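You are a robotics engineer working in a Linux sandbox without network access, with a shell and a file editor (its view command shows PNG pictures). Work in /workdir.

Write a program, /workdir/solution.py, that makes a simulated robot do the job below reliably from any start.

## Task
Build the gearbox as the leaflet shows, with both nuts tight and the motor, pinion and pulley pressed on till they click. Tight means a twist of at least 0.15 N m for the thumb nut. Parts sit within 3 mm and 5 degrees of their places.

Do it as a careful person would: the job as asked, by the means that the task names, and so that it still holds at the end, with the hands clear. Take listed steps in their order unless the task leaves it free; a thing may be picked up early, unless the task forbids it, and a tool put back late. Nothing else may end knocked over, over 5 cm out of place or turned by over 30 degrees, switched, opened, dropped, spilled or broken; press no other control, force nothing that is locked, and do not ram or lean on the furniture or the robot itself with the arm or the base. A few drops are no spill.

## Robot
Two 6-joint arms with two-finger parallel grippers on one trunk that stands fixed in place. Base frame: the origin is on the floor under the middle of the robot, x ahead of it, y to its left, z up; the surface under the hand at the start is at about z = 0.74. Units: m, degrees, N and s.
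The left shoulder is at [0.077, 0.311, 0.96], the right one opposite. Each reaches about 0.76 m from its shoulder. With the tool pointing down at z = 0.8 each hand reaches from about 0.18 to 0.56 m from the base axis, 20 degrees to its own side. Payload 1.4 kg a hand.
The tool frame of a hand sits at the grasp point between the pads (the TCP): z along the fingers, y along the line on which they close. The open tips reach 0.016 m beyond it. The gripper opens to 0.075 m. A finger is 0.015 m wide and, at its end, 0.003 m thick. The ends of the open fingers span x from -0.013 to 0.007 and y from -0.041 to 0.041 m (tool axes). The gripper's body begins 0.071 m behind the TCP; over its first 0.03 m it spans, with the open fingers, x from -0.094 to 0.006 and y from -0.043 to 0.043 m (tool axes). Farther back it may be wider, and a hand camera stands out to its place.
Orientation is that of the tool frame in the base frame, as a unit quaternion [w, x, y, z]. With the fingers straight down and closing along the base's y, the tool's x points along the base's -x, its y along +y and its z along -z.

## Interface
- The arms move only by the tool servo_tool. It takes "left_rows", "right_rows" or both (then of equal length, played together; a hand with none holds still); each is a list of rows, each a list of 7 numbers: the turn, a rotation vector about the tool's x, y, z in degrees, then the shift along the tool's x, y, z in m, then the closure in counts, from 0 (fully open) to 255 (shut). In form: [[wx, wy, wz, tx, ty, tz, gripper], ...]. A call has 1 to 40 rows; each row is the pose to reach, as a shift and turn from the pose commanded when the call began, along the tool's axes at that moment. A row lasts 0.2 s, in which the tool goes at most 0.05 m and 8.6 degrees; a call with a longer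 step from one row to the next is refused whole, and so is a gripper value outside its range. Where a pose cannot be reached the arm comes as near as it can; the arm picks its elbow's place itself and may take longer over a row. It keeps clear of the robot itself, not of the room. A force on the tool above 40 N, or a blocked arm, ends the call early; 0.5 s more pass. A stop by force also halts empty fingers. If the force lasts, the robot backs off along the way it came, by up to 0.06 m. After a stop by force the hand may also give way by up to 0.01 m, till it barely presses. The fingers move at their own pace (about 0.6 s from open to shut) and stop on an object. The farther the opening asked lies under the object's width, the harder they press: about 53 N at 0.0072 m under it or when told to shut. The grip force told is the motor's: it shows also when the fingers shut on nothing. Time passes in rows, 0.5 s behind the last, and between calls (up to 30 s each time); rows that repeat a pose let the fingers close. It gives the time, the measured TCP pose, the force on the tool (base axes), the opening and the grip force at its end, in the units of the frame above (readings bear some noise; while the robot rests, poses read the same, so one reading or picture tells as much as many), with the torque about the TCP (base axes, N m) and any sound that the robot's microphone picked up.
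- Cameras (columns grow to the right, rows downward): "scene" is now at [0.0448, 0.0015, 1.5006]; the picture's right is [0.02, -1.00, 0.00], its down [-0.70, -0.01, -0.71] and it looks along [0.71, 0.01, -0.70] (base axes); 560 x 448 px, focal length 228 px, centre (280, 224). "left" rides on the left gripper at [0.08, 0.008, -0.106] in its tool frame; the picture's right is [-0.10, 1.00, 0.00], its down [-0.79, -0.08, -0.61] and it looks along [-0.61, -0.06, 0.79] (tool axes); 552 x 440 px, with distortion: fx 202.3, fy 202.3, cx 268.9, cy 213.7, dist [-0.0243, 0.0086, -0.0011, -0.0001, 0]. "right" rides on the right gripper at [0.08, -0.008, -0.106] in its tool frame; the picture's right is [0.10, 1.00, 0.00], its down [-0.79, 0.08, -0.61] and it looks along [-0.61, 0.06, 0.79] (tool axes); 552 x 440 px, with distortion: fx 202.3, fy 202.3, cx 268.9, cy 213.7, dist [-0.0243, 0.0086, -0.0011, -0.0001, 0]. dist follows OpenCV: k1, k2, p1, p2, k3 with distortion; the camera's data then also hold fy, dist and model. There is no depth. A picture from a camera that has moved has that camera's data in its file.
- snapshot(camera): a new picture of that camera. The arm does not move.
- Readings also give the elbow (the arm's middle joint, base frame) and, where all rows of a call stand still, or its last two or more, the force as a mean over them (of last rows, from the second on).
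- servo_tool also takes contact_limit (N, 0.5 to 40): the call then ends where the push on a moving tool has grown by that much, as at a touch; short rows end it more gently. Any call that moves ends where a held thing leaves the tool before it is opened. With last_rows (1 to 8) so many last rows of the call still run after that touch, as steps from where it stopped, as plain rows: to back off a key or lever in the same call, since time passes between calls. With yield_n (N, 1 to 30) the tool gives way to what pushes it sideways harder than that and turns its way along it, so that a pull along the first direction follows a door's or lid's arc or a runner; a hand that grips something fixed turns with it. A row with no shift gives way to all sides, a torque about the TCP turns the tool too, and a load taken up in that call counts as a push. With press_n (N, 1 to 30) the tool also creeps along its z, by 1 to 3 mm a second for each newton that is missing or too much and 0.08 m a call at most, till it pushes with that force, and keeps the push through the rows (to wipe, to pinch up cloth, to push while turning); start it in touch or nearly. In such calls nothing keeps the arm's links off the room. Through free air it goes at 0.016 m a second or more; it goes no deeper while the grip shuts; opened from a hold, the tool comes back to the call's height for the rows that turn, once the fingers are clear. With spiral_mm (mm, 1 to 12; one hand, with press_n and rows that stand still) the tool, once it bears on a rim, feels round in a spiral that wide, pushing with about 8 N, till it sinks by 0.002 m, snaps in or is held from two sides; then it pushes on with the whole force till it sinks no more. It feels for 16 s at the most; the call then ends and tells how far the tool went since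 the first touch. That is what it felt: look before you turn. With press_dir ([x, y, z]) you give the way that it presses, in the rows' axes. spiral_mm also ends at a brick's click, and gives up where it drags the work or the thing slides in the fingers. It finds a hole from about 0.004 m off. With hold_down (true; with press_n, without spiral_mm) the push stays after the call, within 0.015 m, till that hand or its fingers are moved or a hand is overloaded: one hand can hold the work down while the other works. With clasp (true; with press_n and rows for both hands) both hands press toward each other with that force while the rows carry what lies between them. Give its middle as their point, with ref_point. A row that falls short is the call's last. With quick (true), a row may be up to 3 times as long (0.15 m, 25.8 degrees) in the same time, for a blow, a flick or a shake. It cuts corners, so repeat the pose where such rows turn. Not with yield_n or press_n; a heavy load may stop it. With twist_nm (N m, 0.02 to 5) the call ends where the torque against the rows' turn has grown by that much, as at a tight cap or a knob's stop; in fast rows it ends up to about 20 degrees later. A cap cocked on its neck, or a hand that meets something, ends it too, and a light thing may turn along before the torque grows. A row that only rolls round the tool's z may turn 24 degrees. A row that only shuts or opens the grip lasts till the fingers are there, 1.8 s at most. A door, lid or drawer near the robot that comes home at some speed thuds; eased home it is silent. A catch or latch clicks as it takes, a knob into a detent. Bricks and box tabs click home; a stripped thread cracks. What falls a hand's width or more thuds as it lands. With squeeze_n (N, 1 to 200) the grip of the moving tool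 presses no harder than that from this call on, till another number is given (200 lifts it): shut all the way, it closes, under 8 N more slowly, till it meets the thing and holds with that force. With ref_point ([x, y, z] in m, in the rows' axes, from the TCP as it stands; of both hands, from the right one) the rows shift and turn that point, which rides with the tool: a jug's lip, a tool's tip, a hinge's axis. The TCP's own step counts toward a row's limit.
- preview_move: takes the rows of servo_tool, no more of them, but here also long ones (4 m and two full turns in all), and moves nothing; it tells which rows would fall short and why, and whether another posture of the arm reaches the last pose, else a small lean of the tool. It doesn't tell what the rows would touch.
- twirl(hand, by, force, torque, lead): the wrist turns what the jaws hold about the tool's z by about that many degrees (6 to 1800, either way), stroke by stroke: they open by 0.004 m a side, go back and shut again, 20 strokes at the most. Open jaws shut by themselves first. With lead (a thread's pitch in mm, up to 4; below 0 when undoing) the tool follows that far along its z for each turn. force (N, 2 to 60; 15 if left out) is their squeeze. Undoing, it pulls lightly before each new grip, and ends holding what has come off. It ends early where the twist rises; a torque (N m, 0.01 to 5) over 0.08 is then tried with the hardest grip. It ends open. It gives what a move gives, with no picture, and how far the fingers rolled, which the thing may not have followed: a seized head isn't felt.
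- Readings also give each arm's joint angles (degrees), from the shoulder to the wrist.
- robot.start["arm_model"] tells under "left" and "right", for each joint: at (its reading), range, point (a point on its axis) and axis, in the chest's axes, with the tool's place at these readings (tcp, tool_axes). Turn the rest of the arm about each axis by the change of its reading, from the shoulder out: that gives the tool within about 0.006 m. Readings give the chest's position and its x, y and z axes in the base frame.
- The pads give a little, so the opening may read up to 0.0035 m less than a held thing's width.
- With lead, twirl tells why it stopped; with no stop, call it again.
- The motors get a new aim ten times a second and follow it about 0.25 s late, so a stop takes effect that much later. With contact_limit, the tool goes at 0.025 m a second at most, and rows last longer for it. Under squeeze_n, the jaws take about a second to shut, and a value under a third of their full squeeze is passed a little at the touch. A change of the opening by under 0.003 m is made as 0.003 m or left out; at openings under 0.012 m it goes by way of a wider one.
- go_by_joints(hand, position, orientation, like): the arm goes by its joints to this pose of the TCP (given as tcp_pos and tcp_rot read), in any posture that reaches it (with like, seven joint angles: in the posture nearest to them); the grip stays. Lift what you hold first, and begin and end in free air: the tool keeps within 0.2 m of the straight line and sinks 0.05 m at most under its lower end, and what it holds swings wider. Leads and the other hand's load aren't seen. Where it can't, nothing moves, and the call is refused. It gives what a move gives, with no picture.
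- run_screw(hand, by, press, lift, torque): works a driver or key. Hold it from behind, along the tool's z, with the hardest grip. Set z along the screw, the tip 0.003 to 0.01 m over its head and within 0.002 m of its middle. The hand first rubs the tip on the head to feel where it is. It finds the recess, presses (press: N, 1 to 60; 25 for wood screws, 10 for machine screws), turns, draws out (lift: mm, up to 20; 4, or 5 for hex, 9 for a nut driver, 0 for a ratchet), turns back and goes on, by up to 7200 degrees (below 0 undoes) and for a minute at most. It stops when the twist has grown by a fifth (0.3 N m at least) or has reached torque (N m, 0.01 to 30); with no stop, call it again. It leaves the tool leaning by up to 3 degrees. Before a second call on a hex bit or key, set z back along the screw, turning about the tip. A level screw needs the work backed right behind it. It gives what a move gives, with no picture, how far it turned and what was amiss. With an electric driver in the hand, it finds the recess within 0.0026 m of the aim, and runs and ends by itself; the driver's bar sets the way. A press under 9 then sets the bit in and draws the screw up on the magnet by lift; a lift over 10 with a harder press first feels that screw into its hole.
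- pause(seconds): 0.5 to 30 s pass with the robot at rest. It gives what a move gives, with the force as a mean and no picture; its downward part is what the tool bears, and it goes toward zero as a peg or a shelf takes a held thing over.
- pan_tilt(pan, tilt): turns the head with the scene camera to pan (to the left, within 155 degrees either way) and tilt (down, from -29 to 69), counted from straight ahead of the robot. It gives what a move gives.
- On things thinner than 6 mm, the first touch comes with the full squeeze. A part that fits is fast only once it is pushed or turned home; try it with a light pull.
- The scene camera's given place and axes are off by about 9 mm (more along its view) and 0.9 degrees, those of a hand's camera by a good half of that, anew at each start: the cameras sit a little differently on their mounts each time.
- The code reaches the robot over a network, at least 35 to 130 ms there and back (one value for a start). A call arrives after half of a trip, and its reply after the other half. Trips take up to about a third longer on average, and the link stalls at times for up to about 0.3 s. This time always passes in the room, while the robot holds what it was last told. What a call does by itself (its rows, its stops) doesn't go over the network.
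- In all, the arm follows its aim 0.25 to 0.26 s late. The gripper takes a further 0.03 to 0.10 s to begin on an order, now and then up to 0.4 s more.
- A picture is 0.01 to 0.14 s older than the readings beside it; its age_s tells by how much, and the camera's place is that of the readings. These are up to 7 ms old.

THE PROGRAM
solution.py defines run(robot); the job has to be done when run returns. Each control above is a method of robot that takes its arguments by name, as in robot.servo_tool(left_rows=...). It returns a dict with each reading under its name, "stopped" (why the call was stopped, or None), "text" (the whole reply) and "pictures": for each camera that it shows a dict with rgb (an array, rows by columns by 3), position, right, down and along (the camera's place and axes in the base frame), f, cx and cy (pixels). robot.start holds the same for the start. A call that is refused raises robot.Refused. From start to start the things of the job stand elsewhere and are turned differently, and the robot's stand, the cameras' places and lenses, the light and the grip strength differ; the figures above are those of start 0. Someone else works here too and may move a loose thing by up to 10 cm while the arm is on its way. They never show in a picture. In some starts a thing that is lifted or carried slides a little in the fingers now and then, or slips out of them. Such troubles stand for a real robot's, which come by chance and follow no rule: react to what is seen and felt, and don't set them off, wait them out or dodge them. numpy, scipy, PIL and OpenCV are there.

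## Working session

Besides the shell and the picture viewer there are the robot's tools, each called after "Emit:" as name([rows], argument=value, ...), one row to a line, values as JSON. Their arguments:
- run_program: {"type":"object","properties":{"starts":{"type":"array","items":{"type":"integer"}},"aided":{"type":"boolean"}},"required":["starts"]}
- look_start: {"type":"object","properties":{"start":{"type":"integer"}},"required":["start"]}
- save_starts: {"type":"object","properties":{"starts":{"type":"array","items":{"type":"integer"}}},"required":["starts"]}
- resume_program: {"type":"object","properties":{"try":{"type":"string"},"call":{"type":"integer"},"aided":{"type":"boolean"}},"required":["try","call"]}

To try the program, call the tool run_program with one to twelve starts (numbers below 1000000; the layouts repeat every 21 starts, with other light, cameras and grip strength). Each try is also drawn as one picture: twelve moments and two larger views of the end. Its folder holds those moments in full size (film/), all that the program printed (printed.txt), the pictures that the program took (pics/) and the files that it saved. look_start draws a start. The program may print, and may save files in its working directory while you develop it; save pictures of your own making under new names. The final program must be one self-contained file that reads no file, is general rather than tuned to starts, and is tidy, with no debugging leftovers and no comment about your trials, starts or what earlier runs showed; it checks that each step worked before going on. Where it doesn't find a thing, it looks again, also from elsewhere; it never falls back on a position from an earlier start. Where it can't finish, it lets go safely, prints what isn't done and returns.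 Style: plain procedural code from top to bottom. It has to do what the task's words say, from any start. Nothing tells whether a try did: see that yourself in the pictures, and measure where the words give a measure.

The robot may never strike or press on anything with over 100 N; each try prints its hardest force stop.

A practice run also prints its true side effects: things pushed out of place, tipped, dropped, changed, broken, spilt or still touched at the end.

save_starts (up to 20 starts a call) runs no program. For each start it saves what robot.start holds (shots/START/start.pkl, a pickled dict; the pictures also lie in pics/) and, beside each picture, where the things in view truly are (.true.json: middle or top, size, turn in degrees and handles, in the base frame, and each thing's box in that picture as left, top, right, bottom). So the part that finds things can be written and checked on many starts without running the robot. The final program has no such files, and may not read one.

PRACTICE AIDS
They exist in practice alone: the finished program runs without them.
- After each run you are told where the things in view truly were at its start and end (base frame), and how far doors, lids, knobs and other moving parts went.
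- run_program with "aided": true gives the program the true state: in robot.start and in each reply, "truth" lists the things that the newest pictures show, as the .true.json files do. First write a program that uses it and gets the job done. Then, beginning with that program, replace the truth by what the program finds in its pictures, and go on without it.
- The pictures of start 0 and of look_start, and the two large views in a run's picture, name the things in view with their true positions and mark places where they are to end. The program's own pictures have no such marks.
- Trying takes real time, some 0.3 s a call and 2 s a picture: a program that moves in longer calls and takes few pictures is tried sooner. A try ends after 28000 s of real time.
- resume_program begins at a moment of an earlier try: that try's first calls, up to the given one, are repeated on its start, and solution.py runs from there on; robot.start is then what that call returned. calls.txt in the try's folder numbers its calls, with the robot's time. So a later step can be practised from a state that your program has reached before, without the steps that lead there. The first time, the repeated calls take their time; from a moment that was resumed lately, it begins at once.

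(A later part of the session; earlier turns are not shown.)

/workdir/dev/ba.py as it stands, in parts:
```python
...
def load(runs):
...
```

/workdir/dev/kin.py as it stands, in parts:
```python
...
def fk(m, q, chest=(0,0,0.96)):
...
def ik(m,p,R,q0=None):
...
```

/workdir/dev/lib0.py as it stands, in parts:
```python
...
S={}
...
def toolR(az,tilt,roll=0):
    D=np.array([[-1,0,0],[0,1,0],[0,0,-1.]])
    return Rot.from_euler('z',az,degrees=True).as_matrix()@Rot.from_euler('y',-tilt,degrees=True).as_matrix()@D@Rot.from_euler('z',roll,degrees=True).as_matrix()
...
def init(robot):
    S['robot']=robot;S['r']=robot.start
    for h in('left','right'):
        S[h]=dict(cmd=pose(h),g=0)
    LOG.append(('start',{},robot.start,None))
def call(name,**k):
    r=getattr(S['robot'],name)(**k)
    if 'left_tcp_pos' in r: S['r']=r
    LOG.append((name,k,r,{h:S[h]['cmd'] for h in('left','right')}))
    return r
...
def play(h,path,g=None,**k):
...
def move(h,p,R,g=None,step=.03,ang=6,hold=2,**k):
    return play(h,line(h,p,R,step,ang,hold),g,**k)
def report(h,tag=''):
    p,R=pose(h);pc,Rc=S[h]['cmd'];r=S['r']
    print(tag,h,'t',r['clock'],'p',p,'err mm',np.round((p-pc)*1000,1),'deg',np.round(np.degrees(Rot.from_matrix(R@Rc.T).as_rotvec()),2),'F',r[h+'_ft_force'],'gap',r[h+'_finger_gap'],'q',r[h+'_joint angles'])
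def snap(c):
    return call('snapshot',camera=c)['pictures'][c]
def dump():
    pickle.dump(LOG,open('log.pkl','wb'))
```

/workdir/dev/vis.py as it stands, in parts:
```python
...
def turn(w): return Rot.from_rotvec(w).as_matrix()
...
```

View /tmp/a.png

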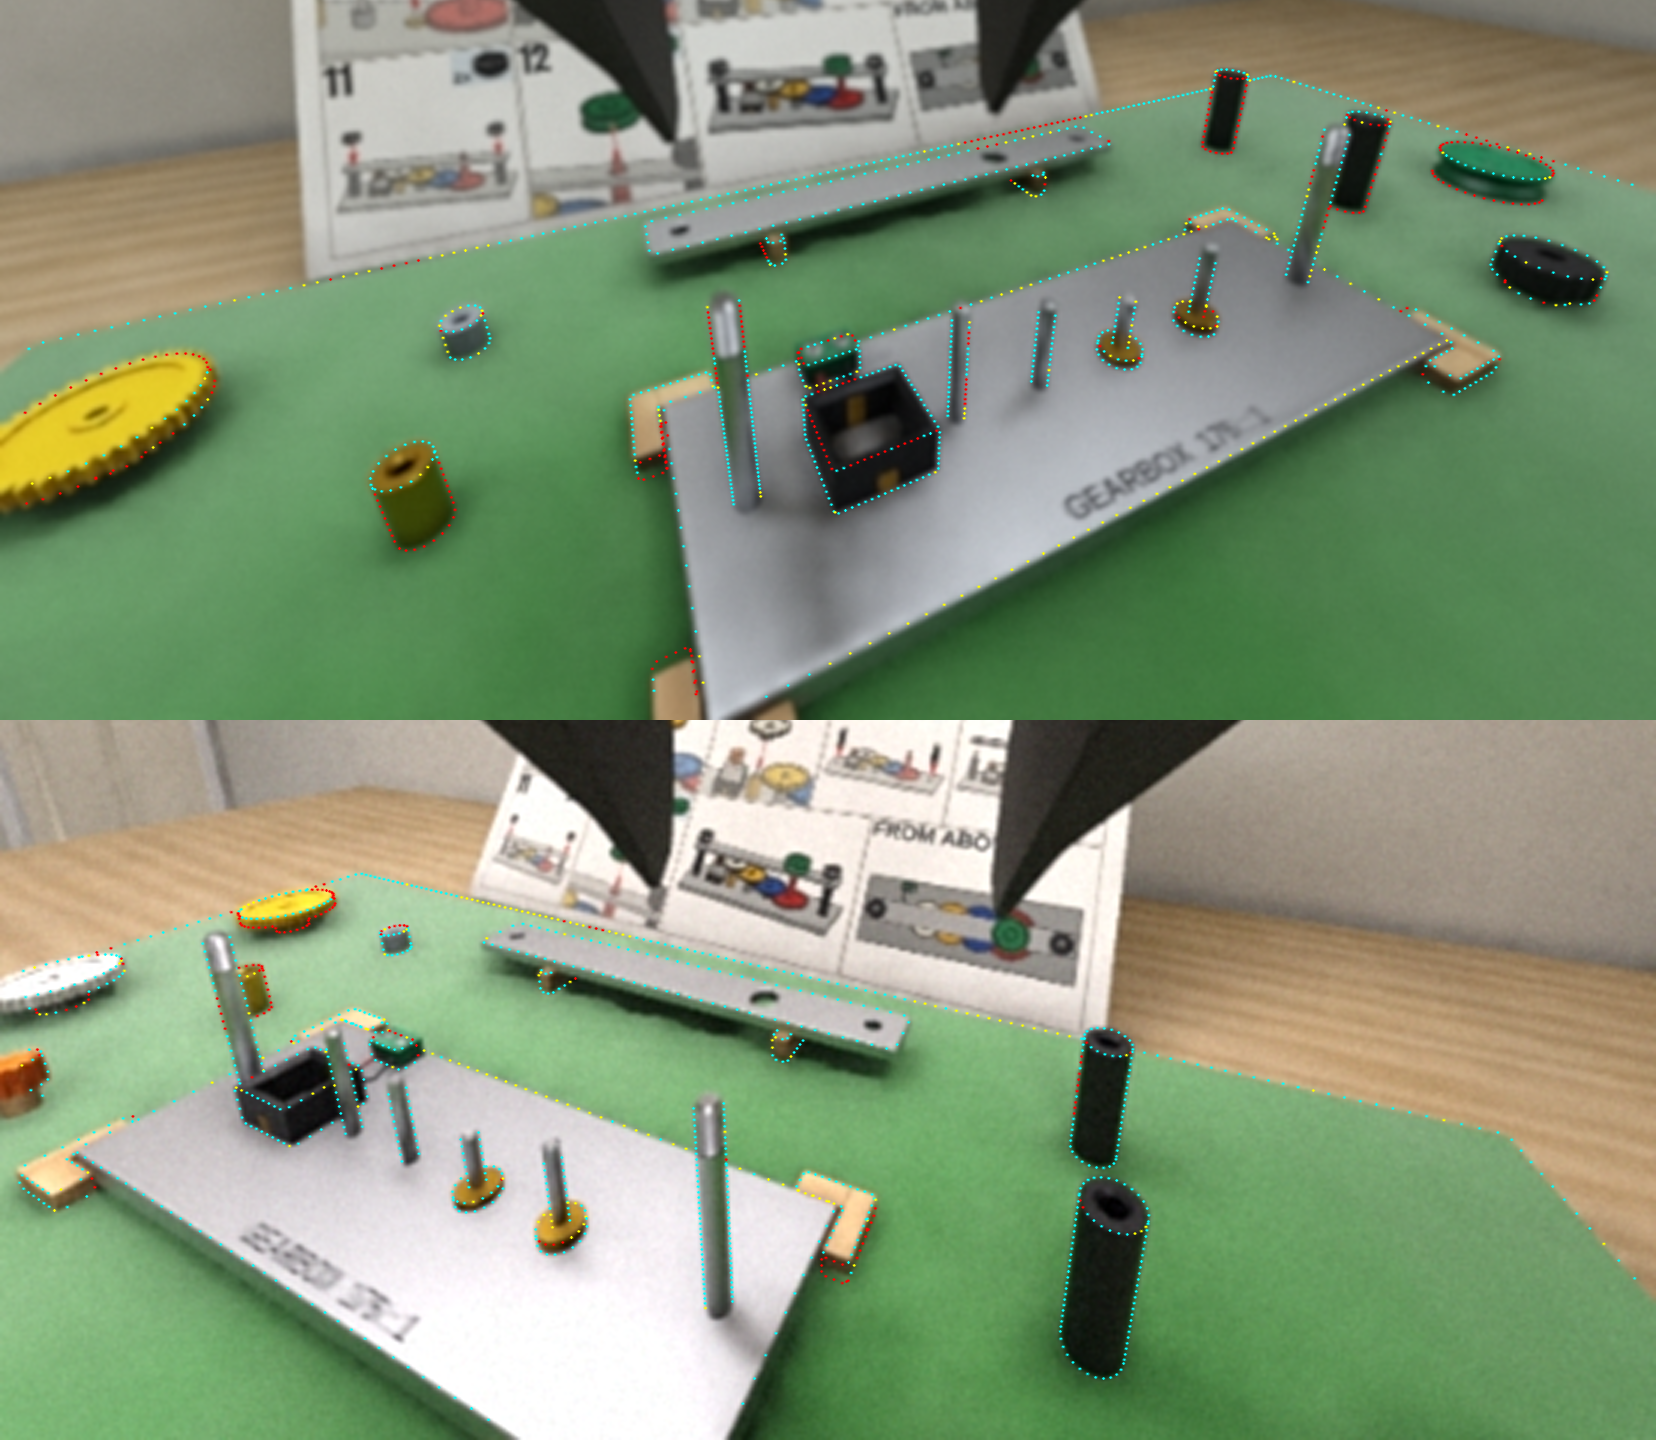

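```bash
cd /workdir/dev; cat > t2.py <<'EOF'
from ba import *
import kin
from scipy.optimize import least_squares
p,V=pickle.load(open('ba.pkl','rb'))
L=pickle.load(open('/workdir/runs/004_start1/log.pkl','rb'))
M=L[0][2]['arm_model']
cmds=[c for n,k,r,c in L if n=='snapshot']
def pose(r,h):
    w,x,y,z=r[h+'_tcp_rot'];return np.array(r[h+'_tcp_pos']),Rot.from_quat([x,y,z,w]).as_matrix()
for h in('left','right'):
    W=[(v,c) for v,c in zip(V,cmds) if v['cam'][1]==h]
    rows=[]
    for v,c in W:
        p0,R0=pose(v['last'],h);q=v['last'][h+'_joint angles']
        pf,Rf=kin.fk(M[h],q)
        qr,_=kin.ik(M[h],p0,R0,q);qc,_=kin.ik(M[h],*c[h],q)
        rows.append((v,qr,qc,R0.T@v['read'][0],R0.T@(v['read'][1]+O-p0)))
    print('fk err',(pf-p0)*1000,'mount',rows[0][4]*1000,rows[-1][4]*1000)
    Rm=Rot.from_matrix([r[3] for r in rows]).mean().as_matrix();tm=np.mean([r[4] for r in rows],0)
    def res(x,each=None):
        out=[]
        for i,(v,qr,qc,_,_) in enumerate(rows):
            q=qr.copy();q[kin.IDX]+=x[:6]+(0 if each is None else each[i])
            pp,R=kin.fk(M[h],q)
            out+=[*((pp+R@(tm+x[6:9]*MM)-O-v['t'])*1000),*(Rot.from_matrix(R@Rm@turn(np.radians(x[9:12]))@v['R'].T).as_rotvec()*150)]
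        return np.r_[out,x[6:9]/4,x[9:12]/.4]
    x=least_squares(res,np.zeros(12)).x;print(h,x,np.std(res(x)))
    for v,qr,qc,_,_ in rows:
        Rt=v['R']@(Rm@turn(np.radians(x[9:12]))).T;pt=v['t']+O-Rt@(tm+x[6:9]*MM)
        qt,_=kin.ik(M[h],pt,Rt,qr)
        print('q',np.round(qr[kin.IDX]).astype(int),'true-read',(qt-qr)[kin.IDX],'cmd-read',(qc-qr)[kin.IDX])
EOF
python3 t2.py
```

```text
fk err [-0.02 -0.04 -0.03] mount [  80.1     7.68 -105.96] [  79.28    6.91 -105.69]
left [-0.46  0.47 -0.67  2.09  0.3   2.77  3.2  -2.47  0.78  0.05 -0.38 -0.22] 0.8823243888252476
q [14 36 90 34 90 -1] true-read [-0.57  0.5  -1.06  2.35  0.31  2.76] cmd-read [ 0.09  1.08 -1.28  1.    0.15  0.37]
q [ 17  25 117   0 101  13] true-read [-0.64  0.48 -0.53  1.94  0.01  2.84] cmd-read [ 0.2  -0.78  0.4  -0.45  0.29  0.25]
q [15 37 95 13 99 12] true-read [-0.17  0.58 -1.04  2.47  0.27  2.94] cmd-read [-0.37  0.5  -0.79  0.87 -0.41 -0.08]
q [  4  37 100   9  93   3] true-read [-0.16  0.6  -1.04  2.45  0.18  3.08] cmd-read [-0.02 -0.79 -0.08  0.29 -0.42  0.1 ]
q [ 4 40 88 32 92  3] true-read [-0.08  0.73 -1.57  2.71  0.35  3.01] cmd-read [-0.06  0.38 -0.58  0.57 -0.34  0.24]
q [12 45 83 13 97  9] true-read [-0.34  0.54 -0.84  2.12  0.4   3.04] cmd-read [ 0.17  0.86 -0.88  0.04  0.19  0.35]
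q [ 5 45 85 11 93  4] true-read [-0.22  0.84 -1.35  2.54  0.17  2.97] cmd-read [-0.08 -0.8  -0.22 -0.   -0.42  0.03]
q [19 46 68 36 90 -1] true-read [-0.47  0.46 -0.75  2.1   0.56  2.85] cmd-read [ 0.48  0.58 -0.65  0.57  0.18  0.  ]
q [23 46 70 29 92  3] true-read [-0.53  0.44 -0.53  1.98  0.3   2.74] cmd-read [ 0.38 -0.46  0.42 -0.4   0.45  0.38]
q [ 24  47  70  24 106  19] true-read [-0.46  0.47 -0.56  1.9   0.23  2.77] cmd-read [ 0.27  0.48 -0.16 -0.27  0.29  0.17]
q [28 48 65 31 89 -1] true-read [-0.66  0.19 -0.07  1.7   0.33  2.68] cmd-read [ 0.28  0.49 -0.33  0.54 -0.36 -0.17]
q [ 24  49  64  37  62 -39] true-read [-0.54  0.41 -0.61  2.17  0.34  2.71] cmd-read [-0.14  0.52  0.05 -0.14 -0.25 -0.13]
q [29 38 85 29 99 17] true-read [-0.66  0.45 -0.46  2.    0.26  2.61] cmd-read [ 0.23 -0.91 -0.07  0.62  0.37  0.31]
q [ 34  34 106   4 111  26] true-read [-0.77  0.37 -0.01  1.32 -0.03  2.41] cmd-read [ 0.34 -1.15  0.51 -0.46  0.5   0.18]
q [ 39  38  98   9 114  31] true-read [-0.78  0.31 -0.06  1.52  0.07  2.37] cmd-read [ 0.4   0.84 -1.02  0.78  0.73  0.3 ]
q [25 22 92 42 92  5] true-read [-0.37  0.32 -0.28  1.85  0.29  2.55] cmd-read [-0.23 -0.24 -1.33  1.   -0.3  -0.39]
q [ 22  27  81  57  69 -56] true-read [-0.68  0.2  -0.38  1.74  0.33  2.54] cmd-read [-0.29  0.62 -0.7   0.62 -0.55 -0.38]
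fk err [-0.08 -0.24 -0.11] mount [  79.     -8.12 -105.41] [  78.87   -8.19 -105.39]
right [-0.28 -1.32  2.27 -2.5  -1.37  2.76 -7.56 -3.5  -2.53 -1.33 -0.53 -0.31] 1.5023080002112768
q [ 25  13 108  29  56 -44] true-read [-0.06 -1.86  2.2  -2.85 -0.88  3.28] cmd-read [ 0.13  0.28 -0.24  0.22 -0.66 -0.48]
q [20 37 87 36 93  9] true-read [-0.56 -1.35  2.43 -2.63 -1.73  2.65] cmd-read [ 0.22  0.42 -0.1   0.12  0.31  0.21]
q [ 23  28 112   3 104  18] true-read [-0.54 -1.09  1.76 -2.19 -1.76  2.78] cmd-read [ 0.28 -0.85  0.74 -0.92  0.49  0.21]
q [11 29 96 30 95 10] true-read [-0.49 -1.36  2.25 -2.53 -1.62  2.56] cmd-read [-0.07  0.93 -0.89  0.7  -0.21 -0.23]
q [ 13  17 122   0  98  10] true-read [-0.76 -1.25  1.53 -1.83 -1.7   2.62] cmd-read [ 0.2  -0.57  0.36 -0.42  0.31 -0.09]
q [10 39 85 20 96  8] true-read [-0.52 -1.34  2.48 -2.57 -1.71  2.59] cmd-read [-0.27  0.59 -0.49  0.37 -0.4  -0.35]
q [ 18  43  77  26 100  15] true-read [-0.6  -1.52  2.8  -2.74 -1.75  2.7 ] cmd-read [-0.06  0.39 -0.05  0.29  0.29  0.03]
q [ 18  44  77  18 101  14] true-read [ 0.19 -2.56  5.93 -6.32 -0.78  1.86] cmd-read [-0.16  0.58  0.21 -0.57  0.5  -0.32]
q [24 45 71 29 92  3] true-read [-0.44 -1.69  3.1  -3.02 -1.34  2.95] cmd-read [ 0.11  0.48 -0.17  0.24 -0.34 -0.29]
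q [29 46 69 26 90  0] true-read [-0.33 -1.75  3.24 -3.17 -1.23  2.96] cmd-read [ 0.21  0.56 -0.19 -0.04 -0.38 -0.24]
q [ 23  48  67  33  61 -38] true-read [ 0.08 -2.1   3.93 -3.88 -0.93  3.02] cmd-read [-0.19  0.58 -0.15  0.41 -0.37 -0.48]
q [ 37  36 101   7 113  29] true-read [-0.29 -1.05  1.71 -2.09 -1.73  3.23] cmd-read [ 0.19  0.12 -0.14  0.11  0.49  0.42]
q [30 27 86 44 94  9] true-read [-0.02 -1.32  1.9  -2.08 -1.36  3.09] cmd-read [-0.12 -0.41 -1.18  0.91 -0.12 -0.09]
q [ 27  31  76  57  71 -50] true-read [ 0.22 -2.09  3.18 -3.26 -0.97  3.11] cmd-read [-0.24  0.43 -0.12  0.03 -0.44 -0.54]
```

```bash
cd /workdir/dev; cat > lib1.py <<'EOF'
IDX=[0,1,3,4,5,6]
def arm(h):
    m=S['robot'].start['arm_model'][h]
    ax=np.array(m['axis'],float)[IDX];ax/=np.linalg.norm(ax,axis=1)[:,None]
    u,_,vt=np.linalg.svd(np.array(m['tool_axes']).T)
    return dict(ax=ax,pt=np.array(m['point'])[IDX]+(0,0,.96),at=np.radians(m['at'])[IDX],tcp=np.array(m['tcp'])+(0,0,.96),R=u@vt)
def fk(h,q):
    m=S[h].setdefault('m',None) or arm(h);S[h]['m']=m
    Rs=Rot.from_rotvec(m['ax']*(q-m['at'])[:,None]).as_matrix()
    R=np.eye(3);p=np.zeros(3);A=[];C=[]
    for j in range(6):
        A.append(R@m['ax'][j]);C.append(R@m['pt'][j]+p)
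        p=p+R@(m['pt'][j]-Rs[j]@m['pt'][j]);R=R@Rs[j]
    t=R@m['tcp']+p;A=np.array(A)
    return t,R@m['R'],np.vstack([np.cross(A,t-np.array(C)).T,A.T])
def ik(h,p,R,q):
    q=q.copy()
    for _ in range(30):
        t,Rt,J=fk(h,q);e=np.r_[p-t,Rot.from_matrix(R@Rt.T).as_rotvec()]
        if np.abs(e).max()<1e-6:break
        d=np.linalg.solve(J.T@J+1e-6*np.eye(6),J.T@e);q+=d/max(1,np.abs(d).max()/.3)
    return q
def qread(h):
    return ik(h,*pose(h),np.radians(S['r'][h+'_joint angles'])[IDX])
def sync(h,p,R):
    x,y,z,w=Rot.from_matrix(R).as_quat()
    S[h]['cmd']=(np.array(p,float),R)
    return call('go_by_joints',hand=h,position=list(map(float,p)),orientation=[float(w),float(x),float(y),float(z)])
def playq(h,qs,**k):
    return play(h,[fk(h,q)[:2] for q in qs],**k)
EOF
cat > e3.py <<'EOF'
def run(robot):
    init(robot);t0=time.time()
    try:
        h='left'
        r=sync(h,[.53,.08,.88],toolR(-30,32));report(h);print(r['text'][-400:])
        q0=ik(h,*S[h]['cmd'],qread(h))
        for a in list(np.arange(0,2.01,.1))+list(np.arange(1.9,-2.01,-.1))+list(np.arange(-1.8,0.01,.2)):
            playq(h,[q0+np.radians(a)])
            print('A %.1f'%a,np.round(np.degrees(qread(h)-q0),2),S['r']['clock'])
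        print('real',time.time()-t0)
        rng=np.random.default_rng(0)
        for rep in(1,2,3):
          for k in range(4):
            playq(h,[q0+np.radians(rng.uniform(-2,2,6))]*2)
            n=36//rep
            A=np.radians([.6,1.3,1.3,1.2,.7,.6])
            playq(h,[q0+A*(1.3-1.1*i/n)*(-1)**i for i in range(n) for _ in range(rep)]+[q0]*2)
            print('D',rep,np.round(np.degrees(qread(h)-q0),2),np.round((pose(h)[0]-S[h]['cmd'][0])*1000,1))
        print('real',time.time()-t0)
        move(h,[.47,.10,.88],toolR(0,35))
        for g in(0,64,128,192,255):
            move(h,*S[h]['cmd'],g=g,hold=5);snap(h);report(h)
        sync('right',[.44,-.1,.92],toolR(45,35))
        for g in(255,128,0):
            move('right',*S['right']['cmd'],g=g,hold=5);snap('right');report('right')
        move('right',[.47,-.0,.93],toolR(90,35));snap('right');snap('left')
        move(h,*S[h]['cmd'],g=0,hold=5);snap('right');snap('left')
        move(h,[.47,.12,.88],toolR(-50,35));snap('right');snap('left')
        move(h,[.47,.12,.88],toolR(-90,35));snap('right');snap('left')
        print('real',time.time()-t0)
    finally:
        dump()
EOF
cat lib0.py lib1.py e3.py > ../solution.py
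```

```text
(no output)
```

Emit:
run_program(starts=[1])

```text
start 1: the program crashed; ended at 64 s after 74 calls; force stops 0; side effects: none; picture: runs/005_start1/film.png
truly, at the start (base frame, m): white double gear middle [0.547, 0.27, 0.772], turned -90.0 degrees; yellow double gear middle [0.629, 0.27, 0.772], turned -90.0 degrees; blue double gear middle [0.465, 0.27, 0.772], turned -90.0 degrees; red output gear middle [0.465, -0.22, 0.79], turned -90.0 degrees; long spacer middle [0.575, 0.19, 0.774], turned -90.0 degrees; short spacer middle [0.635, 0.19, 0.77], turned -90.0 degrees; pillar sleeve middle [0.575, -0.145, 0.785], turned -90.0 degrees; pillar sleeve middle [0.635, -0.145, 0.785], turned -90.0 degrees; bridge bar middle [0.65, 0.027, 0.777], turned -90.0 degrees; gearbox motor middle [0.455, 0.19, 0.782], turned -90.0 degrees; pinion gear middle [0.515, 0.19, 0.778], turned -90.0 degrees; thumb nut middle [0.455, -0.145, 0.772], turned -90.0 degrees; thumb nut middle [0.515, -0.145, 0.772], turned -90.0 degrees; output pulley middle [0.56, -0.22, 0.771], turned -90.0 degrees
truly, at the end (base frame, m): white double gear middle [0.547, 0.27, 0.772], turned -90.0 degrees; yellow double gear middle [0.629, 0.27, 0.772], turned -90.0 degrees; blue double gear middle [0.465, 0.27, 0.772], turned -90.0 degrees; red output gear middle [0.465, -0.22, 0.79], turned -90.0 degrees; long spacer middle [0.575, 0.19, 0.774], turned -90.0 degrees; short spacer middle [0.635, 0.19, 0.77], turned -90.0 degrees; pillar sleeve middle [0.575, -0.145, 0.785], turned -90.0 degrees; pillar sleeve middle [0.635, -0.145, 0.785], turned -90.0 degrees; bridge bar middle [0.65, 0.027, 0.777], turned -90.0 degrees; gearbox motor middle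 [0.455, 0.19, 0.782], turned -90.0 degrees; pinion gear middle [0.515, 0.19, 0.778], turned -90.0 degrees; thumb nut middle [0.455, -0.145, 0.772], turned -90.0 degrees; thumb nut middle [0.515, -0.145, 0.772], turned -90.0 degrees; output pulley middle [0.56, -0.22, 0.771], turned -90.0 degrees; gearbox plate middle [0.545, 0.028, 0.797], turned -90.0 degrees; gearbox board middle [0.55, 0.025, 0.759], turned -90.0 degrees
31] 36.9
A -0.1 [ 0.14  0.77 -0.15  0.06  0.27  0.21] 37.8
A -0.2 [ 0.05  0.64 -0.11  0.06  0.28 -0.14] 38.6
A -0.3 [-0.11  0.64 -0.21  0.11  0.02 -0.1 ] 39.5
A -0.4 [-0.1   0.17 -0.25 -0.21  0.17 -0.06] 40.3
A -0.5 [-0.26  0.16 -0.22 -0.25 -0.17 -0.24] 41.3
A -0.6 [-0.39  0.09 -0.34 -0.22 -0.47 -0.42] 42.1
A -0.7 [-0.42 -0.2  -0.42 -0.69 -0.49 -0.48] 43.0
A -0.8 [-0.52 -0.2  -0.87 -0.25 -0.51 -0.47] 43.9
A -0.9 [-0.6  -0.18 -0.98 -0.16 -0.55 -0.53] 44.7
A -1.0 [-0.83 -0.62 -0.58 -1.09 -0.95 -0.93] 45.6
A -1.1 [-0.81 -0.63 -0.68 -0.96 -0.7  -0.87] 46.4
A -1.2 [-1.02 -0.58 -0.89 -0.8  -0.92 -1.01] 47.3
A -1.3 [-1.12 -0.79 -0.96 -1.26 -0.97 -1.02] 48.1
A -1.4 [-1.15 -0.82 -1.07 -1.12 -0.99 -1.04] 49.0
A -1.5 [-1.5  -0.92 -1.3  -1.07 -1.66 -1.44] 49.9
A -1.6 [-1.45 -1.01 -1.26 -1.37 -1.45 -1.35] 50.8
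A -1.7 [-1.52 -1.09 -1.5  -1.27 -1.6  -1.48] 51.6
A -1.8 [-1.52 -1.2  -1.79 -1.38 -1.52 -1.43] 52.4
A -1.9 [-1.56 -1.18 -1.93 -1.38 -1.63 -1.43] 53.3
A -2.0 [-1.73 -1.33 -1.93 -1.76 -1.56 -2.01] 54.1
A -1.8 [-1.74 -1.28 -2.07 -1.58 -1.7  -1.99] 55.0
A -1.6 [-1.56 -1.37 -1.51 -1.7  -1.57 -1.98] 55.8
A -1.4 [-1.47 -1.41 -1.48 -1.2  -1.44 -1.5 ] 56.7
A -1.2 [-1.47 -1.42 -1.18 -0.91 -1.52 -1.48] 57.5
A -1.0 [-1.27 -1.25 -0.95 -0.57 -1.3  -1.43] 58.4
A -0.8 [-1.04 -1.34 -0.71 -0.87 -1.11 -0.75] 59.2
A -0.6 [-0.86 -1.22 -0.03 -0.82 -1.08 -0.79] 60.1
A -0.4 [-0.62 -1.32  0.22 -1.   -0.77 -0.41] 60.9
A -0.2 [-0.41 -1.26  0.2  -0.51 -0.42 -0.4 ] 61.8
A -0.0 [-0.14 -1.07  0.29 -0.42 -0.24 -0.28] 62.7
real 119.47327876091003
Traceback (most recent call last):
  File "solution.py", line 96, in run
    playq(h,[q0+A*(1.3-1.1*i/n)*(-1)**i for i in range(n) for _ in range(rep)]+[q0]*2)
    ~~~~~^^^^^^^^^^^^^^^^^^^^^^^^^^^^^^^^^^^^^^^^^^^^^^^^^^^^^^^^^^^^^^^^^^^^^^^^^^^^^
  File "solution.py", line 79, in playq
    return play(h,[fk(h,q)[:2] for q in qs],**k)
  File "solution.py", line 37, in play
    r=call('servo_tool',**{h+'_rows':rows},**k)
  File "solution.py", line 19, in call
    r=getattr(S['robot'],name)(**k)
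Refused: row 1 steps farther than a row can; nothing moved
```

```bash
cd /workdir/runs/005*; cut -c1-110 printed.txt | awk 'NR>8 && NR<94'
```

```text
right_elbow: [0.096, -0.3241, 1.223]
chest position: [0.0, -0.0001, 0.9601]
chest axes: [[1.0, -0.0002, 0.0], [0.0002, 1.0, 0.0], [0.0, 0.0, 1.0]]
head pan, tilt: [2.4, 50.3]
A 0.0 [ 0.29 -0.55  0.25 -0.06  0.64 -0.08] 2.3
A 0.1 [ 0.3  -0.6   0.4  -0.04  0.5  -0.11] 3.3
A 0.2 [ 0.36 -0.54  0.3  -0.    0.54 -0.06] 4.1
A 0.3 [ 0.31 -0.49  0.6  -0.06  0.47  0.4 ] 5.0
A 0.4 [ 0.41 -0.37  0.61  0.31  0.5   0.27] 5.8
A 0.5 [ 0.42 -0.35  1.23  0.16  0.54  0.29] 6.7
A 0.6 [ 0.55 -0.4   1.35  0.08  0.47  0.33] 7.6
A 0.7 [ 0.53 -0.06  1.32  0.48  0.46  0.33] 8.4
A 0.8 [ 0.55 -0.03  1.24  0.52  0.47  0.35] 9.3
A 0.9 [0.67 0.39 0.88 1.35 0.79 0.68] 10.1
A 1.0 [0.77 0.32 0.95 1.2  0.75 0.79] 11.0
A 1.1 [0.92 0.3  1.05 1.14 0.93 0.9 ] 11.8
A 1.2 [0.92 0.49 0.99 1.36 0.88 0.94] 12.7
A 1.3 [0.98 0.56 1.36 1.25 0.84 0.99] 13.5
A 1.4 [1.05 0.6  1.55 1.03 0.88 1.06] 14.3
A 1.5 [1.36 0.72 1.42 1.71 1.53 1.48] 15.2
A 1.6 [1.34 0.7  1.54 1.61 1.39 1.38] 16.1
A 1.7 [1.37 0.65 2.07 1.5  1.45 1.42] 16.9
A 1.8 [1.39 0.88 2.01 1.63 1.26 1.37] 17.8
A 1.9 [1.71 1.23 1.77 2.43 1.67 1.53] 18.7
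A 2.0 [1.73 1.18 1.9  2.23 1.57 1.46] 19.5
A 1.9 [1.77 1.29 1.75 2.41 1.67 1.47] 20.4
A 1.8 [1.65 1.31 1.67 2.08 1.68 1.81] 21.3
A 1.7 [1.66 1.23 1.89 1.69 1.59 1.7 ] 22.1
A 1.6 [1.56 1.36 1.68 1.9  1.53 1.65] 23.0
A 1.5 [1.52 1.25 1.6  1.6  1.51 1.7 ] 23.9
A 1.4 [1.54 1.18 1.67 1.51 1.65 1.69] 24.8
A 1.3 [1.6  1.17 1.75 0.93 1.45 1.4 ] 25.8
A 1.2 [1.4  1.32 1.36 1.39 1.34 1.34] 26.6
A 1.1 [1.33 1.27 1.39 1.18 1.38 1.38] 27.5
A 1.0 [1.13 1.14 1.28 1.07 1.27 1.32] 28.3
A 0.9 [1.15 1.18 0.85 1.32 1.29 1.31] 29.3
A 0.8 [1.08 1.13 0.83 0.82 1.27 0.85] 30.1
A 0.7 [0.94 1.18 0.7  1.04 1.19 0.76] 31.0
A 0.6 [0.75 1.14 0.7  1.01 0.8  0.79] 31.8
A 0.5 [0.78 1.1  0.73 0.89 0.82 0.78] 32.7
A 0.4 [0.59 1.1  0.61 0.84 0.43 0.7 ] 33.5
A 0.3 [0.61 1.1  0.54 0.83 0.7  0.77] 34.4
A 0.2 [0.44 1.05 0.5  0.52 0.39 0.39] 35.2
A 0.1 [0.24 1.03 0.23 0.48 0.24 0.25] 36.1
A -0.0 [ 0.23  0.97 -0.09  0.61  0.29  0.31] 36.9
A -0.1 [ 0.14  0.77 -0.15  0.06  0.27  0.21] 37.8
A -0.2 [ 0.05  0.64 -0.11  0.06  0.28 -0.14] 38.6
A -0.3 [-0.11  0.64 -0.21  0.11  0.02 -0.1 ] 39.5
A -0.4 [-0.1   0.17 -0.25 -0.21  0.17 -0.06] 40.3
A -0.5 [-0.26  0.16 -0.22 -0.25 -0.17 -0.24] 41.3
A -0.6 [-0.39  0.09 -0.34 -0.22 -0.47 -0.42] 42.1
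A -0.7 [-0.42 -0.2  -0.42 -0.69 -0.49 -0.48] 43.0
A -0.8 [-0.52 -0.2  -0.87 -0.25 -0.51 -0.47] 43.9
A -0.9 [-0.6  -0.18 -0.98 -0.16 -0.55 -0.53] 44.7
A -1.0 [-0.83 -0.62 -0.58 -1.09 -0.95 -0.93] 45.6
A -1.1 [-0.81 -0.63 -0.68 -0.96 -0.7  -0.87] 46.4
A -1.2 [-1.02 -0.58 -0.89 -0.8  -0.92 -1.01] 47.3
A -1.3 [-1.12 -0.79 -0.96 -1.26 -0.97 -1.02] 48.1
A -1.4 [-1.15 -0.82 -1.07 -1.12 -0.99 -1.04] 49.0
A -1.5 [-1.5  -0.92 -1.3  -1.07 -1.66 -1.44] 49.9
A -1.6 [-1.45 -1.01 -1.26 -1.37 -1.45 -1.35] 50.8
A -1.7 [-1.52 -1.09 -1.5  -1.27 -1.6  -1.48] 51.6
A -1.8 [-1.52 -1.2  -1.79 -1.38 -1.52 -1.43] 52.4
A -1.9 [-1.56 -1.18 -1.93 -1.38 -1.63 -1.43] 53.3
A -2.0 [-1.73 -1.33 -1.93 -1.76 -1.56 -2.01] 54.1
A -1.8 [-1.74 -1.28 -2.07 -1.58 -1.7  -1.99] 55.0
A -1.6 [-1.56 -1.37 -1.51 -1.7  -1.57 -1.98] 55.8
A -1.4 [-1.47 -1.41 -1.48 -1.2  -1.44 -1.5 ] 56.7
A -1.2 [-1.47 -1.42 -1.18 -0.91 -1.52 -1.48] 57.5
A -1.0 [-1.27 -1.25 -0.95 -0.57 -1.3  -1.43] 58.4
A -0.8 [-1.04 -1.34 -0.71 -0.87 -1.11 -0.75] 59.2
A -0.6 [-0.86 -1.22 -0.03 -0.82 -1.08 -0.79] 60.1
A -0.4 [-0.62 -1.32  0.22 -1.   -0.77 -0.41] 60.9
A -0.2 [-0.41 -1.26  0.2  -0.51 -0.42 -0.4 ] 61.8
A -0.0 [-0.14 -1.07  0.29 -0.42 -0.24 -0.28] 62.7
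real 119.47327876091003
Traceback (most recent call last):
  File "solution.py", line 96, in run
    playq(h,[q0+A*(1.3-1.1*i/n)*(-1)**i for i in range(n) for _ in range(rep)]+[q0]*2)
    ~~~~~^^^^^^^^^^^^^^^^^^^^^^^^^^^^^^^^^^^^^^^^^^^^^^^^^^^^^^^^^^^^^^^^^^^^^^^^^^^^^
  File "solution.py", line 79, in playq
```

```bash
cd /workdir/dev; cat > t3.py <<'EOF'
exec(open('lib0.py').read());exec(open('lib1.py').read())
L=pickle.load(open('/workdir/runs/005_start1/log.pkl','rb'))
class R: start=L[0][2]
init(R);h='left';S['r']=L[1][2]
q0=ik(h,*L[1][3][h],qread(h));p0=L[1][3][h][0]
print(np.degrees(q0))
for n,k,r,c in L[1:48]:
    S['r']=r;qc=ik(h,*c[h],q0);q=np.radians(r[h+'_joint angles'])[IDX]
    p,Rr=pose(h);pf,Rf,J=fk(h,q)
    print('%.1f'%np.degrees(qc-q0)[0],np.round(np.degrees(q-q0),1),np.round((p-p0)*1000,1),'fk-p',np.round((pf-p)*1000,1),np.round(np.degrees(Rot.from_matrix(Rf@Rr.T).as_rotvec()),1),r[h+'_ft_force'])
EOF
python3 t3.py
```

```text
[24.5502 38.435  78.9938 30.6902 87.1148 -4.6244]
0.0 [ 0.4 -0.8  0.2  0.   0.6 -0.2] [-0.8 -2.   5.5] fk-p [-0.1 -0.1  0.5] [ 0. -0. -0.] [-6.5, 3.6, -1.0]
0.0 [ 0.2 -0.5  0.2  0.   0.6 -0.2] [-0.5 -0.5  3.4] fk-p [0.  0.2 0. ] [ 0.   0.  -0.1] [-4.3, 1.3, -0.5]
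0.1 [ 0.2 -0.5  0.2  0.1  0.4 -0.1] [-1.4 -0.6  2.9] fk-p [ 0.3 -0.1  0.4] [-0.1  0.1  0. ] [-7.5, 3.6, -1.2]
0.2 [ 0.3 -0.5  0.2  0.1  0.5 -0.1] [-1.4 -1.2  2.9] fk-p [ 0.  -0.   0.3] [-0.  0. -0.] [1.4, -0.7, 0.9]
0.3 [ 0.3 -0.5  0.7 -0.1  0.5  0.3] [-2.7 -0.7  0.8] fk-p [-0.4 -0.1 -0.2] [ 0.1 -0.  -0.1] [3.3, -1.5, 2.7]
0.4 [ 0.3 -0.3  0.7  0.2  0.5  0.3] [-4.5 -0.6 -0.9] fk-p [ 0.1  0.4 -0.7] [-0.   0.   0.1] [-0.9, 0.5, 1.0]
0.5 [ 0.3 -0.3  1.2  0.2  0.5  0.3] [-6.8  0.5 -4.4] fk-p [ 0.1  0.4 -0. ] [-0.   0.1  0.1] [-7.9, 3.2, -0.4]
0.6 [ 0.5 -0.3  1.2  0.2  0.5  0.3] [-7.6 -0.7 -4.5] fk-p [ 0.1 -0.   0.1] [0. 0. 0.] [0.2, 0.4, 0.2]
0.7 [0.5 0.1 1.1 0.6 0.5 0.3] [-9.3  0.2 -7.8] fk-p [ 0.3 -0.2 -0.1] [ 0.  0. -0.] [-3.9, 2.3, 0.0]
0.8 [0.5 0.1 1.1 0.6 0.5 0.3] [-9.2  0.  -7.7] fk-p [ 0.2  0.  -0.2] [ 0.  0. -0.] [-2.1, 1.0, 0.9]
0.9 [0.6 0.4 1.  1.2 0.8 0.7] [-11.3   0.6 -10.4] fk-p [-0.   0.1 -0.4] [-0.  -0.   0.1] [-7.1, 2.9, -0.1]
1.0 [0.7 0.3 1.  1.1 0.9 0.8] [-11.5  -0.5 -10.1] fk-p [0.4 0.4 0.3] [ 0.  -0.1  0.1] [-0.3, 0.7, 0.1]
1.1 [0.8 0.3 1.  1.1 0.9 0.8] [-12.1  -1.2 -10.4] fk-p [0.6 0.3 0.6] [-0.1 -0.1 -0. ] [0.4, 0.2, 1.3]
1.2 [0.9 0.5 1.  1.3 0.9 0.9] [-13.  -1. -12.] fk-p [ 0.1 -0.3  0.3] [-0.  -0.1 -0. ] [-0.5, 1.1, 0.4]
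1.3 [0.9 0.7 1.3 1.2 0.9 0.9] [-14.7  -0.9 -14.5] fk-p [ 0.4  0.2 -0.5] [ 0.1 -0.  -0. ] [-2.6, 1.5, 0.3]
1.4 [1.  0.6 1.5 1.1 0.9 1. ] [-15.1  -1.4 -15.5] fk-p [-0.   0.1  0.4] [ 0. -0. -0.] [0.5, 0.1, 0.9]
1.5 [1.3 0.7 1.5 1.6 1.4 1.4] [-17.7  -1.4 -16.8] fk-p [-0.1 -0.3  0.1] [-0.1 -0.  -0.1] [-1.2, 1.7, 0.2]
1.6 [1.3 0.8 1.5 1.6 1.4 1.4] [-17.9  -1.5 -17.1] fk-p [-0.  -0.1 -0.4] [-0.  0.  0.] [-0.2, 0.7, 1.4]
1.7 [1.3 0.8 2.  1.5 1.4 1.4] [-20.   -0.6 -19.5] fk-p [ 0.1 -0.1 -0.6] [-0.   0.1 -0. ] [2.6, -0.2, 1.3]
1.8 [1.4 0.9 2.  1.6 1.4 1.4] [-20.9  -0.9 -21.3] fk-p [ 0.1 -0.3  0.2] [ 0.1 -0.1  0. ] [-0.5, 1.8, 1.2]
1.9 [1.6 1.2 1.9 2.3 1.7 1.4] [-24.   -1.3 -23.9] fk-p [ 0.2  0.6 -0. ] [ 0.  -0.1 -0. ] [-4.0, 3.0, 0.3]
2.0 [1.7 1.2 1.9 2.2 1.7 1.5] [-24.   -1.8 -23.9] fk-p [0.1 0.1 0.1] [ 0.1 -0.1  0.1] [-1.2, 0.9, 0.5]
1.9 [1.7 1.3 1.9 2.2 1.7 1.5] [-24.1  -1.8 -24.2] fk-p [ 0.1  0.2 -0.4] [-0.  -0.   0.1] [-3.4, 1.8, 0.6]
1.8 [1.6 1.3 1.8 1.9 1.7 1.7] [-22.2  -1.8 -23.6] fk-p [ 0.1  0.  -0.1] [ 0.  -0.1 -0.1] [2.3, -1.4, 0.3]
1.7 [1.6 1.3 1.8 1.7 1.6 1.7] [-21.8  -2.3 -23.6] fk-p [ 0.3 -0.1  0.1] [-0. -0.  0.] [-1.8, 0.8, 0.3]
1.6 [1.6 1.3 1.8 1.8 1.6 1.7] [-21.5  -1.7 -23.8] fk-p [-0.4 -0.5  0.2] [-0.  -0.1  0. ] [-3.2, 1.5, 0.1]
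1.5 [1.5 1.3 1.5 1.6 1.6 1.7] [-19.7  -2.3 -22.1] fk-p [ 0.4 -0.2  0.4] [ 0.  -0.1  0. ] [-5.7, 2.7, 0.1]
1.4 [1.5 1.3 1.5 1.6 1.7 1.7] [-19.5  -2.1 -21.8] fk-p [ 0.3 -0.1  0.1] [0. 0. 0.] [-2.8, 1.4, -0.4]
1.3 [1.5 1.3 1.6 1.1 1.4 1.3] [-18.1  -3.7 -21.4] fk-p [ 0.   0.3 -0.2] [ 0.   0.1 -0. ] [-3.5, 2.0, -1.1]
1.2 [1.4 1.3 1.4 1.3 1.4 1.3] [-17.5  -2.4 -21.1] fk-p [ 0.  -0.3  0.3] [ 0.  -0.1 -0. ] [-2.4, 1.0, -1.2]
1.1 [1.2 1.3 1.4 1.1 1.3 1.3] [-16.5  -2.1 -20.6] fk-p [0.4 0.3 0.1] [-0.1 -0.  -0. ] [-6.6, 1.3, -0.9]
1.0 [1.1 1.2 1.1 1.2 1.3 1.2] [-14.7  -1.3 -18.7] fk-p [ 0.2 -0.2  0.6] [ 0.  -0.  -0.1] [-0.1, -0.8, -0.1]
0.9 [1.1 1.2 0.9 1.3 1.3 1.3] [-13.7  -1.9 -17. ] fk-p [-0.2  0.1 -0.2] [-0.  0.  0.] [3.7, -2.3, -0.7]
0.8 [1.  1.3 0.7 0.9 1.3 0.8] [-11.3  -2.1 -15.8] fk-p [ 0.2  0.3 -0.6] [0.1 0.1 0. ] [-3.8, 1.7, -0.4]
0.7 [0.9 1.2 0.7 1.  1.3 0.8] [-11.1  -1.  -15.8] fk-p [0.2 0.1 0.2] [ 0.  -0.1  0.1] [0.7, -1.8, -1.2]
0.6 [0.7 1.2 0.7 1.  0.8 0.8] [-10.7  -0.6 -15.4] fk-p [-0.1  0.  -0.2] [-0.  0.  0.] [1.1, -0.2, -1.9]
0.5 [0.7 1.2 0.6 0.9 0.9 0.8] [-10.4  -0.9 -15. ] fk-p [0.6 0.2 0.1] [ 0.  -0.   0.1] [-0.7, -0.9, -2.4]
0.4 [0.6 1.2 0.5 0.9 0.6 0.8] [ -9.4  -0.7 -14.3] fk-p [ 0.1 -0.2 -0. ] [ 0.1 -0.   0.1] [-2.1, -0.1, -1.2]
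0.3 [0.6 1.2 0.5 0.8 0.7 0.7] [ -8.8  -0.4 -13.9] fk-p [-0.  -0.4 -0.3] [ 0.   0.  -0.1] [-1.8, -0.8, -2.6]
0.2 [0.4 1.1 0.5 0.5 0.3 0.3] [ -7.   -0.2 -12.8] fk-p [-0.1 -0.3 -0.1] [-0.   0.  -0.1] [-1.3, 0.2, -2.5]
0.1 [0.2 1.  0.3 0.3 0.3 0.3] [ -4.9   0.4 -11. ] fk-p [ 0.3 -0.1  0.4] [-0.1 -0.1  0.1] [1.9, -1.5, -0.2]
0.0 [ 0.2  1.  -0.1  0.5  0.3  0.3] [-3.7  0.1 -8.8] fk-p [ 0.3 -0.4  0.2] [-0.1 -0.1 -0. ] [-0.6, -0.7, -1.7]
-0.1 [ 0.1  0.8 -0.2  0.   0.3  0.3] [-0.8 -0.3 -5.9] fk-p [ 0.3 -0.3  0.3] [-0.1 -0.1  0.1] [4.4, -1.9, -0.5]
-0.2 [ 0.   0.7 -0.2  0.1  0.3 -0.1] [-0.3  0.7 -5. ] fk-p [ 0.1 -0.1  0.2] [-0.   0.   0.1] [1.1, -1.0, -2.3]
-0.3 [-0.1  0.6 -0.2  0.1  0.1 -0.1] [ 0.2  1.1 -4.5] fk-p [-0.1 -0.3  0.5] [ 0.  -0.1  0. ] [-0.7, -0.1, -1.6]
-0.4 [-0.1  0.2 -0.2 -0.3  0.1 -0.1] [2.3 0.5 0.3] fk-p [-0.3 -0.6 -0.2] [-0.1  0.  -0.1] [4.3, -2.2, -1.5]
-0.5 [-0.3  0.2 -0.2 -0.3 -0.1 -0.3] [2.6 1.1 0.3] fk-p [ 0.   0.1 -0.1] [ 0.1 -0.  -0. ] [4.1, -2.5, -1.2]
```

```bash
cd /workdir/dev; cat > t4.py <<'EOF'
exec(open('lib0.py').read());exec(open('lib1.py').read())
L=pickle.load(open('/workdir/runs/005_start1/log.pkl','rb'))
class R: start=L[0][2]
init(R);h='left';S['r']=L[1][2]
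q0=ik(h,*L[1][3][h],qread(h));p0=L[1][3][h][0]
np.set_printoptions(precision=2,suppress=True,linewidth=200,sign=' ',floatmode='fixed')
for n,k,r,c in L[1:32]:
    S['r']=r;qc=ik(h,*c[h],q0);q=np.radians(r[h+'_joint angles'])[IDX]
    p,Rr=pose(h);pf,Rf,J=fk(h,q)
    print('%.1f'%np.degrees(qc-q0)[0],np.degrees(qc-q),-J.T@np.r_[r[h+'_ft_force'],r[h+'_moment']],r[h+'_moment'])
L=pickle.load(open('/workdir/runs/004_start1/log.pkl','rb'))
D=[];T=[]
for n,k,r,c in L[1:]:
  if n=='servo_tool' and 'left_rows' in k:
    S['r']=r;q=np.radians(r[h+'_joint angles'])[IDX];qc=ik(h,*c[h],q)
    p,Rr=pose(h);pf,Rf,J=fk(h,q)
    print(np.degrees(qc-q),-J.T@np.r_[r[h+'_ft_force'],r[h+'_moment']])
EOF
python3 t4.py
```

```text
0.0 [-0.45  0.83 -0.21 -0.01 -0.59  0.18] [ 0.32 -1.00 -2.39 -1.72 -0.11 -0.07] [-0.03, -0.04, 0.07]
0.0 [-0.25  0.53 -0.21 -0.01 -0.59  0.18] [-0.29 -0.57 -1.41 -1.03  0.03 -0.05] [0.05, -0.05, 0.05]
0.1 [-0.15  0.63 -0.11 -0.01 -0.29  0.18] [ 0.07 -1.20 -2.74 -1.96 -0.04 -0.05] [0.0, -0.04, 0.04]
0.2 [-0.15  0.73 -0.01  0.09 -0.29  0.28] [-0.02  0.57  0.75  0.44 -0.02  0.02] [0.03, -0.02, 0.0]
0.3 [-0.05  0.83 -0.41  0.39 -0.19 -0.02] [ 0.02  1.56  1.88  1.00 -0.02  0.03] [0.05, 0.05, -0.01]
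0.4 [ 0.05  0.73 -0.31  0.19 -0.09  0.08] [ 0.04  0.41  0.04 -0.15 -0.03  0.00] [0.02, -0.01, 0.01]
0.5 [ 0.15  0.83 -0.71  0.29  0.01  0.18] [-0.20 -0.80 -2.50 -1.87  0.07 -0.10] [-0.06, -0.1, 0.05]
0.6 [ 0.05  0.93 -0.61  0.39  0.11  0.28] [ 0.25  0.07  0.04 -0.01 -0.05 -0.02] [-0.02, 0.04, 0.02]
0.7 [ 0.15  0.63 -0.41  0.09  0.21  0.38] [ 0.20 -0.37 -1.30 -1.01 -0.05 -0.00] [-0.02, -0.02, 0.0]
0.8 [ 0.25  0.73 -0.31  0.19  0.31  0.48] [-0.01  0.21 -0.42 -0.49  0.01 -0.00] [0.01, 0.03, -0.01]
0.9 [ 0.25  0.53 -0.11 -0.31  0.11  0.18] [-0.23 -0.67 -2.23 -1.70  0.09 -0.05] [-0.05, -0.06, 0.0]
1.0 [ 0.25  0.73 -0.01 -0.11  0.11  0.18] [ 0.24 -0.00 -0.14 -0.12 -0.05  0.03] [-0.02, 0.01, -0.02]
1.1 [ 0.25  0.83  0.09 -0.01  0.21  0.28] [ 0.16  0.66  0.50  0.16 -0.05  0.04] [0.01, 0.0, -0.02]
1.2 [ 0.25  0.73  0.19 -0.11  0.31  0.28] [ 0.34  0.09 -0.16 -0.20 -0.11  0.08] [0.02, 0.01, -0.05]
1.3 [ 0.35  0.63 -0.01  0.09  0.41  0.38] [ 0.10 -0.15 -0.81 -0.68 -0.05  0.02] [0.02, 0.0, -0.01]
1.4 [ 0.35  0.83 -0.11  0.29  0.51  0.38] [ 0.13  0.45  0.39  0.14 -0.02  0.03] [-0.01, 0.03, -0.03]
1.5 [ 0.15  0.83 -0.01 -0.11  0.11  0.08] [ 0.48 -0.08 -0.48 -0.41 -0.11  0.03] [-0.05, 0.02, -0.02]
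1.6 [ 0.25  0.83  0.09 -0.01  0.21  0.18] [ 0.25  0.64  0.31 -0.00 -0.04  0.02] [-0.04, 0.01, -0.02]
1.7 [ 0.35  0.93 -0.31  0.19  0.31  0.28] [ 0.46  0.87  1.15  0.66 -0.12  0.05] [-0.03, 0.01, -0.02]
1.8 [ 0.35  0.93 -0.21  0.19  0.41  0.38] [ 0.65  0.44 -0.01 -0.21 -0.22  0.11] [0.02, 0.0, -0.05]
1.9 [ 0.25  0.73 -0.01 -0.41  0.21  0.48] [ 0.42 -0.31 -1.36 -1.07 -0.13  0.06] [-0.03, -0.05, -0.04]
2.0 [ 0.25  0.83  0.09 -0.21  0.31  0.48] [ 0.11  0.07 -0.32 -0.33  0.02  0.01] [-0.04, 0.04, -0.03]
1.9 [ 0.15  0.63 -0.01 -0.31  0.21  0.38] [ 0.04 -0.10 -0.98 -0.85  0.01 -0.01] [-0.03, 0.0, -0.01]
1.8 [ 0.15  0.53 -0.01 -0.11  0.11  0.08] [-0.11  0.45  0.95  0.68  0.01 -0.00] [0.01, -0.04, 0.01]
1.7 [ 0.05  0.43 -0.11 -0.01  0.11 -0.02] [-0.07 -0.06 -0.51 -0.44  0.04  0.01] [-0.01, 0.01, -0.03]
1.6 [-0.05  0.33 -0.21 -0.21  0.01 -0.12] [-0.03 -0.33 -1.06 -0.83  0.01 -0.02] [0.0, 0.01, 0.01]
1.5 [-0.05  0.23 -0.01 -0.11 -0.09 -0.22] [-0.00 -0.48 -1.77 -1.35 -0.02 -0.06] [-0.04, -0.11, 0.05]
1.4 [-0.15  0.13 -0.11 -0.21 -0.29 -0.32] [-0.02 -0.51 -1.08 -0.76 -0.00  0.03] [0.01, -0.01, -0.03]
1.3 [-0.25  0.03 -0.31  0.19 -0.09 -0.02] [ 0.08 -0.83 -1.47 -0.91  0.01  0.02] [-0.08, -0.08, -0.04]
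1.2 [-0.25 -0.07 -0.21 -0.11 -0.19 -0.12] [-0.06 -0.78 -1.11 -0.63  0.00 -0.02] [-0.01, -0.06, 0.02]
1.1 [-0.15 -0.17 -0.31 -0.01 -0.19 -0.22] [-0.84 -1.09 -2.26 -1.58  0.26 -0.11] [0.01, -0.01, 0.03]
[ 0.51  0.44  0.42 -0.41  0.26  0.18] [ 0.67  0.42  0.29  0.01 -0.25  0.09]
[ 0.10  1.01 -1.19  0.89  0.26  0.46] [ 0.06 -0.05 -1.05 -0.86 -0.01  0.04]
[ 0.23 -0.80  0.50 -0.62  0.42  0.29] [ 0.01  0.05  1.06  0.66  0.06 -0.00]
[-0.37  0.42 -0.70  0.72 -0.44 -0.08] [-0.38 -0.19 -0.93 -0.67  0.08 -0.02]
[-0.02 -0.82 -0.06  0.24 -0.42  0.07] [-0.35 -0.07  0.90  0.66  0.10 -0.07]
[-0.04  0.40 -0.57  0.62 -0.28  0.23] [ 0.52 -0.56 -1.15 -0.76 -0.21  0.05]
[ 0.14  0.87 -0.94  0.17  0.08  0.33] [ 0.13  0.01 -0.65 -0.52 -0.05  0.07]
[-0.11 -0.83 -0.19  0.02 -0.52 -0.02] [ 0.06  0.03  0.82  0.59 -0.02 -0.02]
[ 0.49  0.59 -0.62  0.53  0.09 -0.03] [ 0.11 -0.44 -1.47 -1.23 -0.07 -0.02]
[ 0.43 -0.49  0.58 -0.53  0.44  0.36] [ 0.10  0.37  1.08  0.84 -0.01  0.03]
[ 0.27  0.48 -0.09 -0.32  0.29  0.19] [ 0.38 -0.24 -0.80 -0.66 -0.10  0.07]
[ 0.28  0.54 -0.44  0.61 -0.25 -0.19] [ 0.45 -0.20 -1.50 -1.37 -0.13 -0.02]
[-0.10  0.53  0.02 -0.11 -0.24 -0.21] [-0.99 -0.36 -1.31 -1.12  0.35 -0.17]
[ 0.22 -0.96  0.05  0.43  0.42  0.39] [-0.45  0.19  1.21  0.98  0.19 -0.09]
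[ 0.37 -1.08  0.36 -0.22  0.55  0.20] [-0.12 -0.15  0.79  0.53  0.14 -0.04]
[ 0.45  0.79 -1.02  0.79  0.71  0.36] [ 0.03 -0.22 -1.55 -1.05 -0.09  0.18]
[-0.16 -0.34 -1.25  0.88 -0.23 -0.44] [-0.71 -0.26  0.21  0.39  0.28 -0.15]
[-0.29  0.65 -0.75  0.68 -0.57 -0.44] [-0.38 -0.85 -1.73 -1.18  0.06 -0.19]
[ 0.36 -0.64  0.15 -0.29  0.43  0.28] [ 0.04  0.38  1.30  0.89  0.02 -0.03]
[-0.61  0.48 -0.83  0.44 -0.35 -0.51] [-0.23 -0.41 -1.24 -0.80  0.14 -0.13]
```

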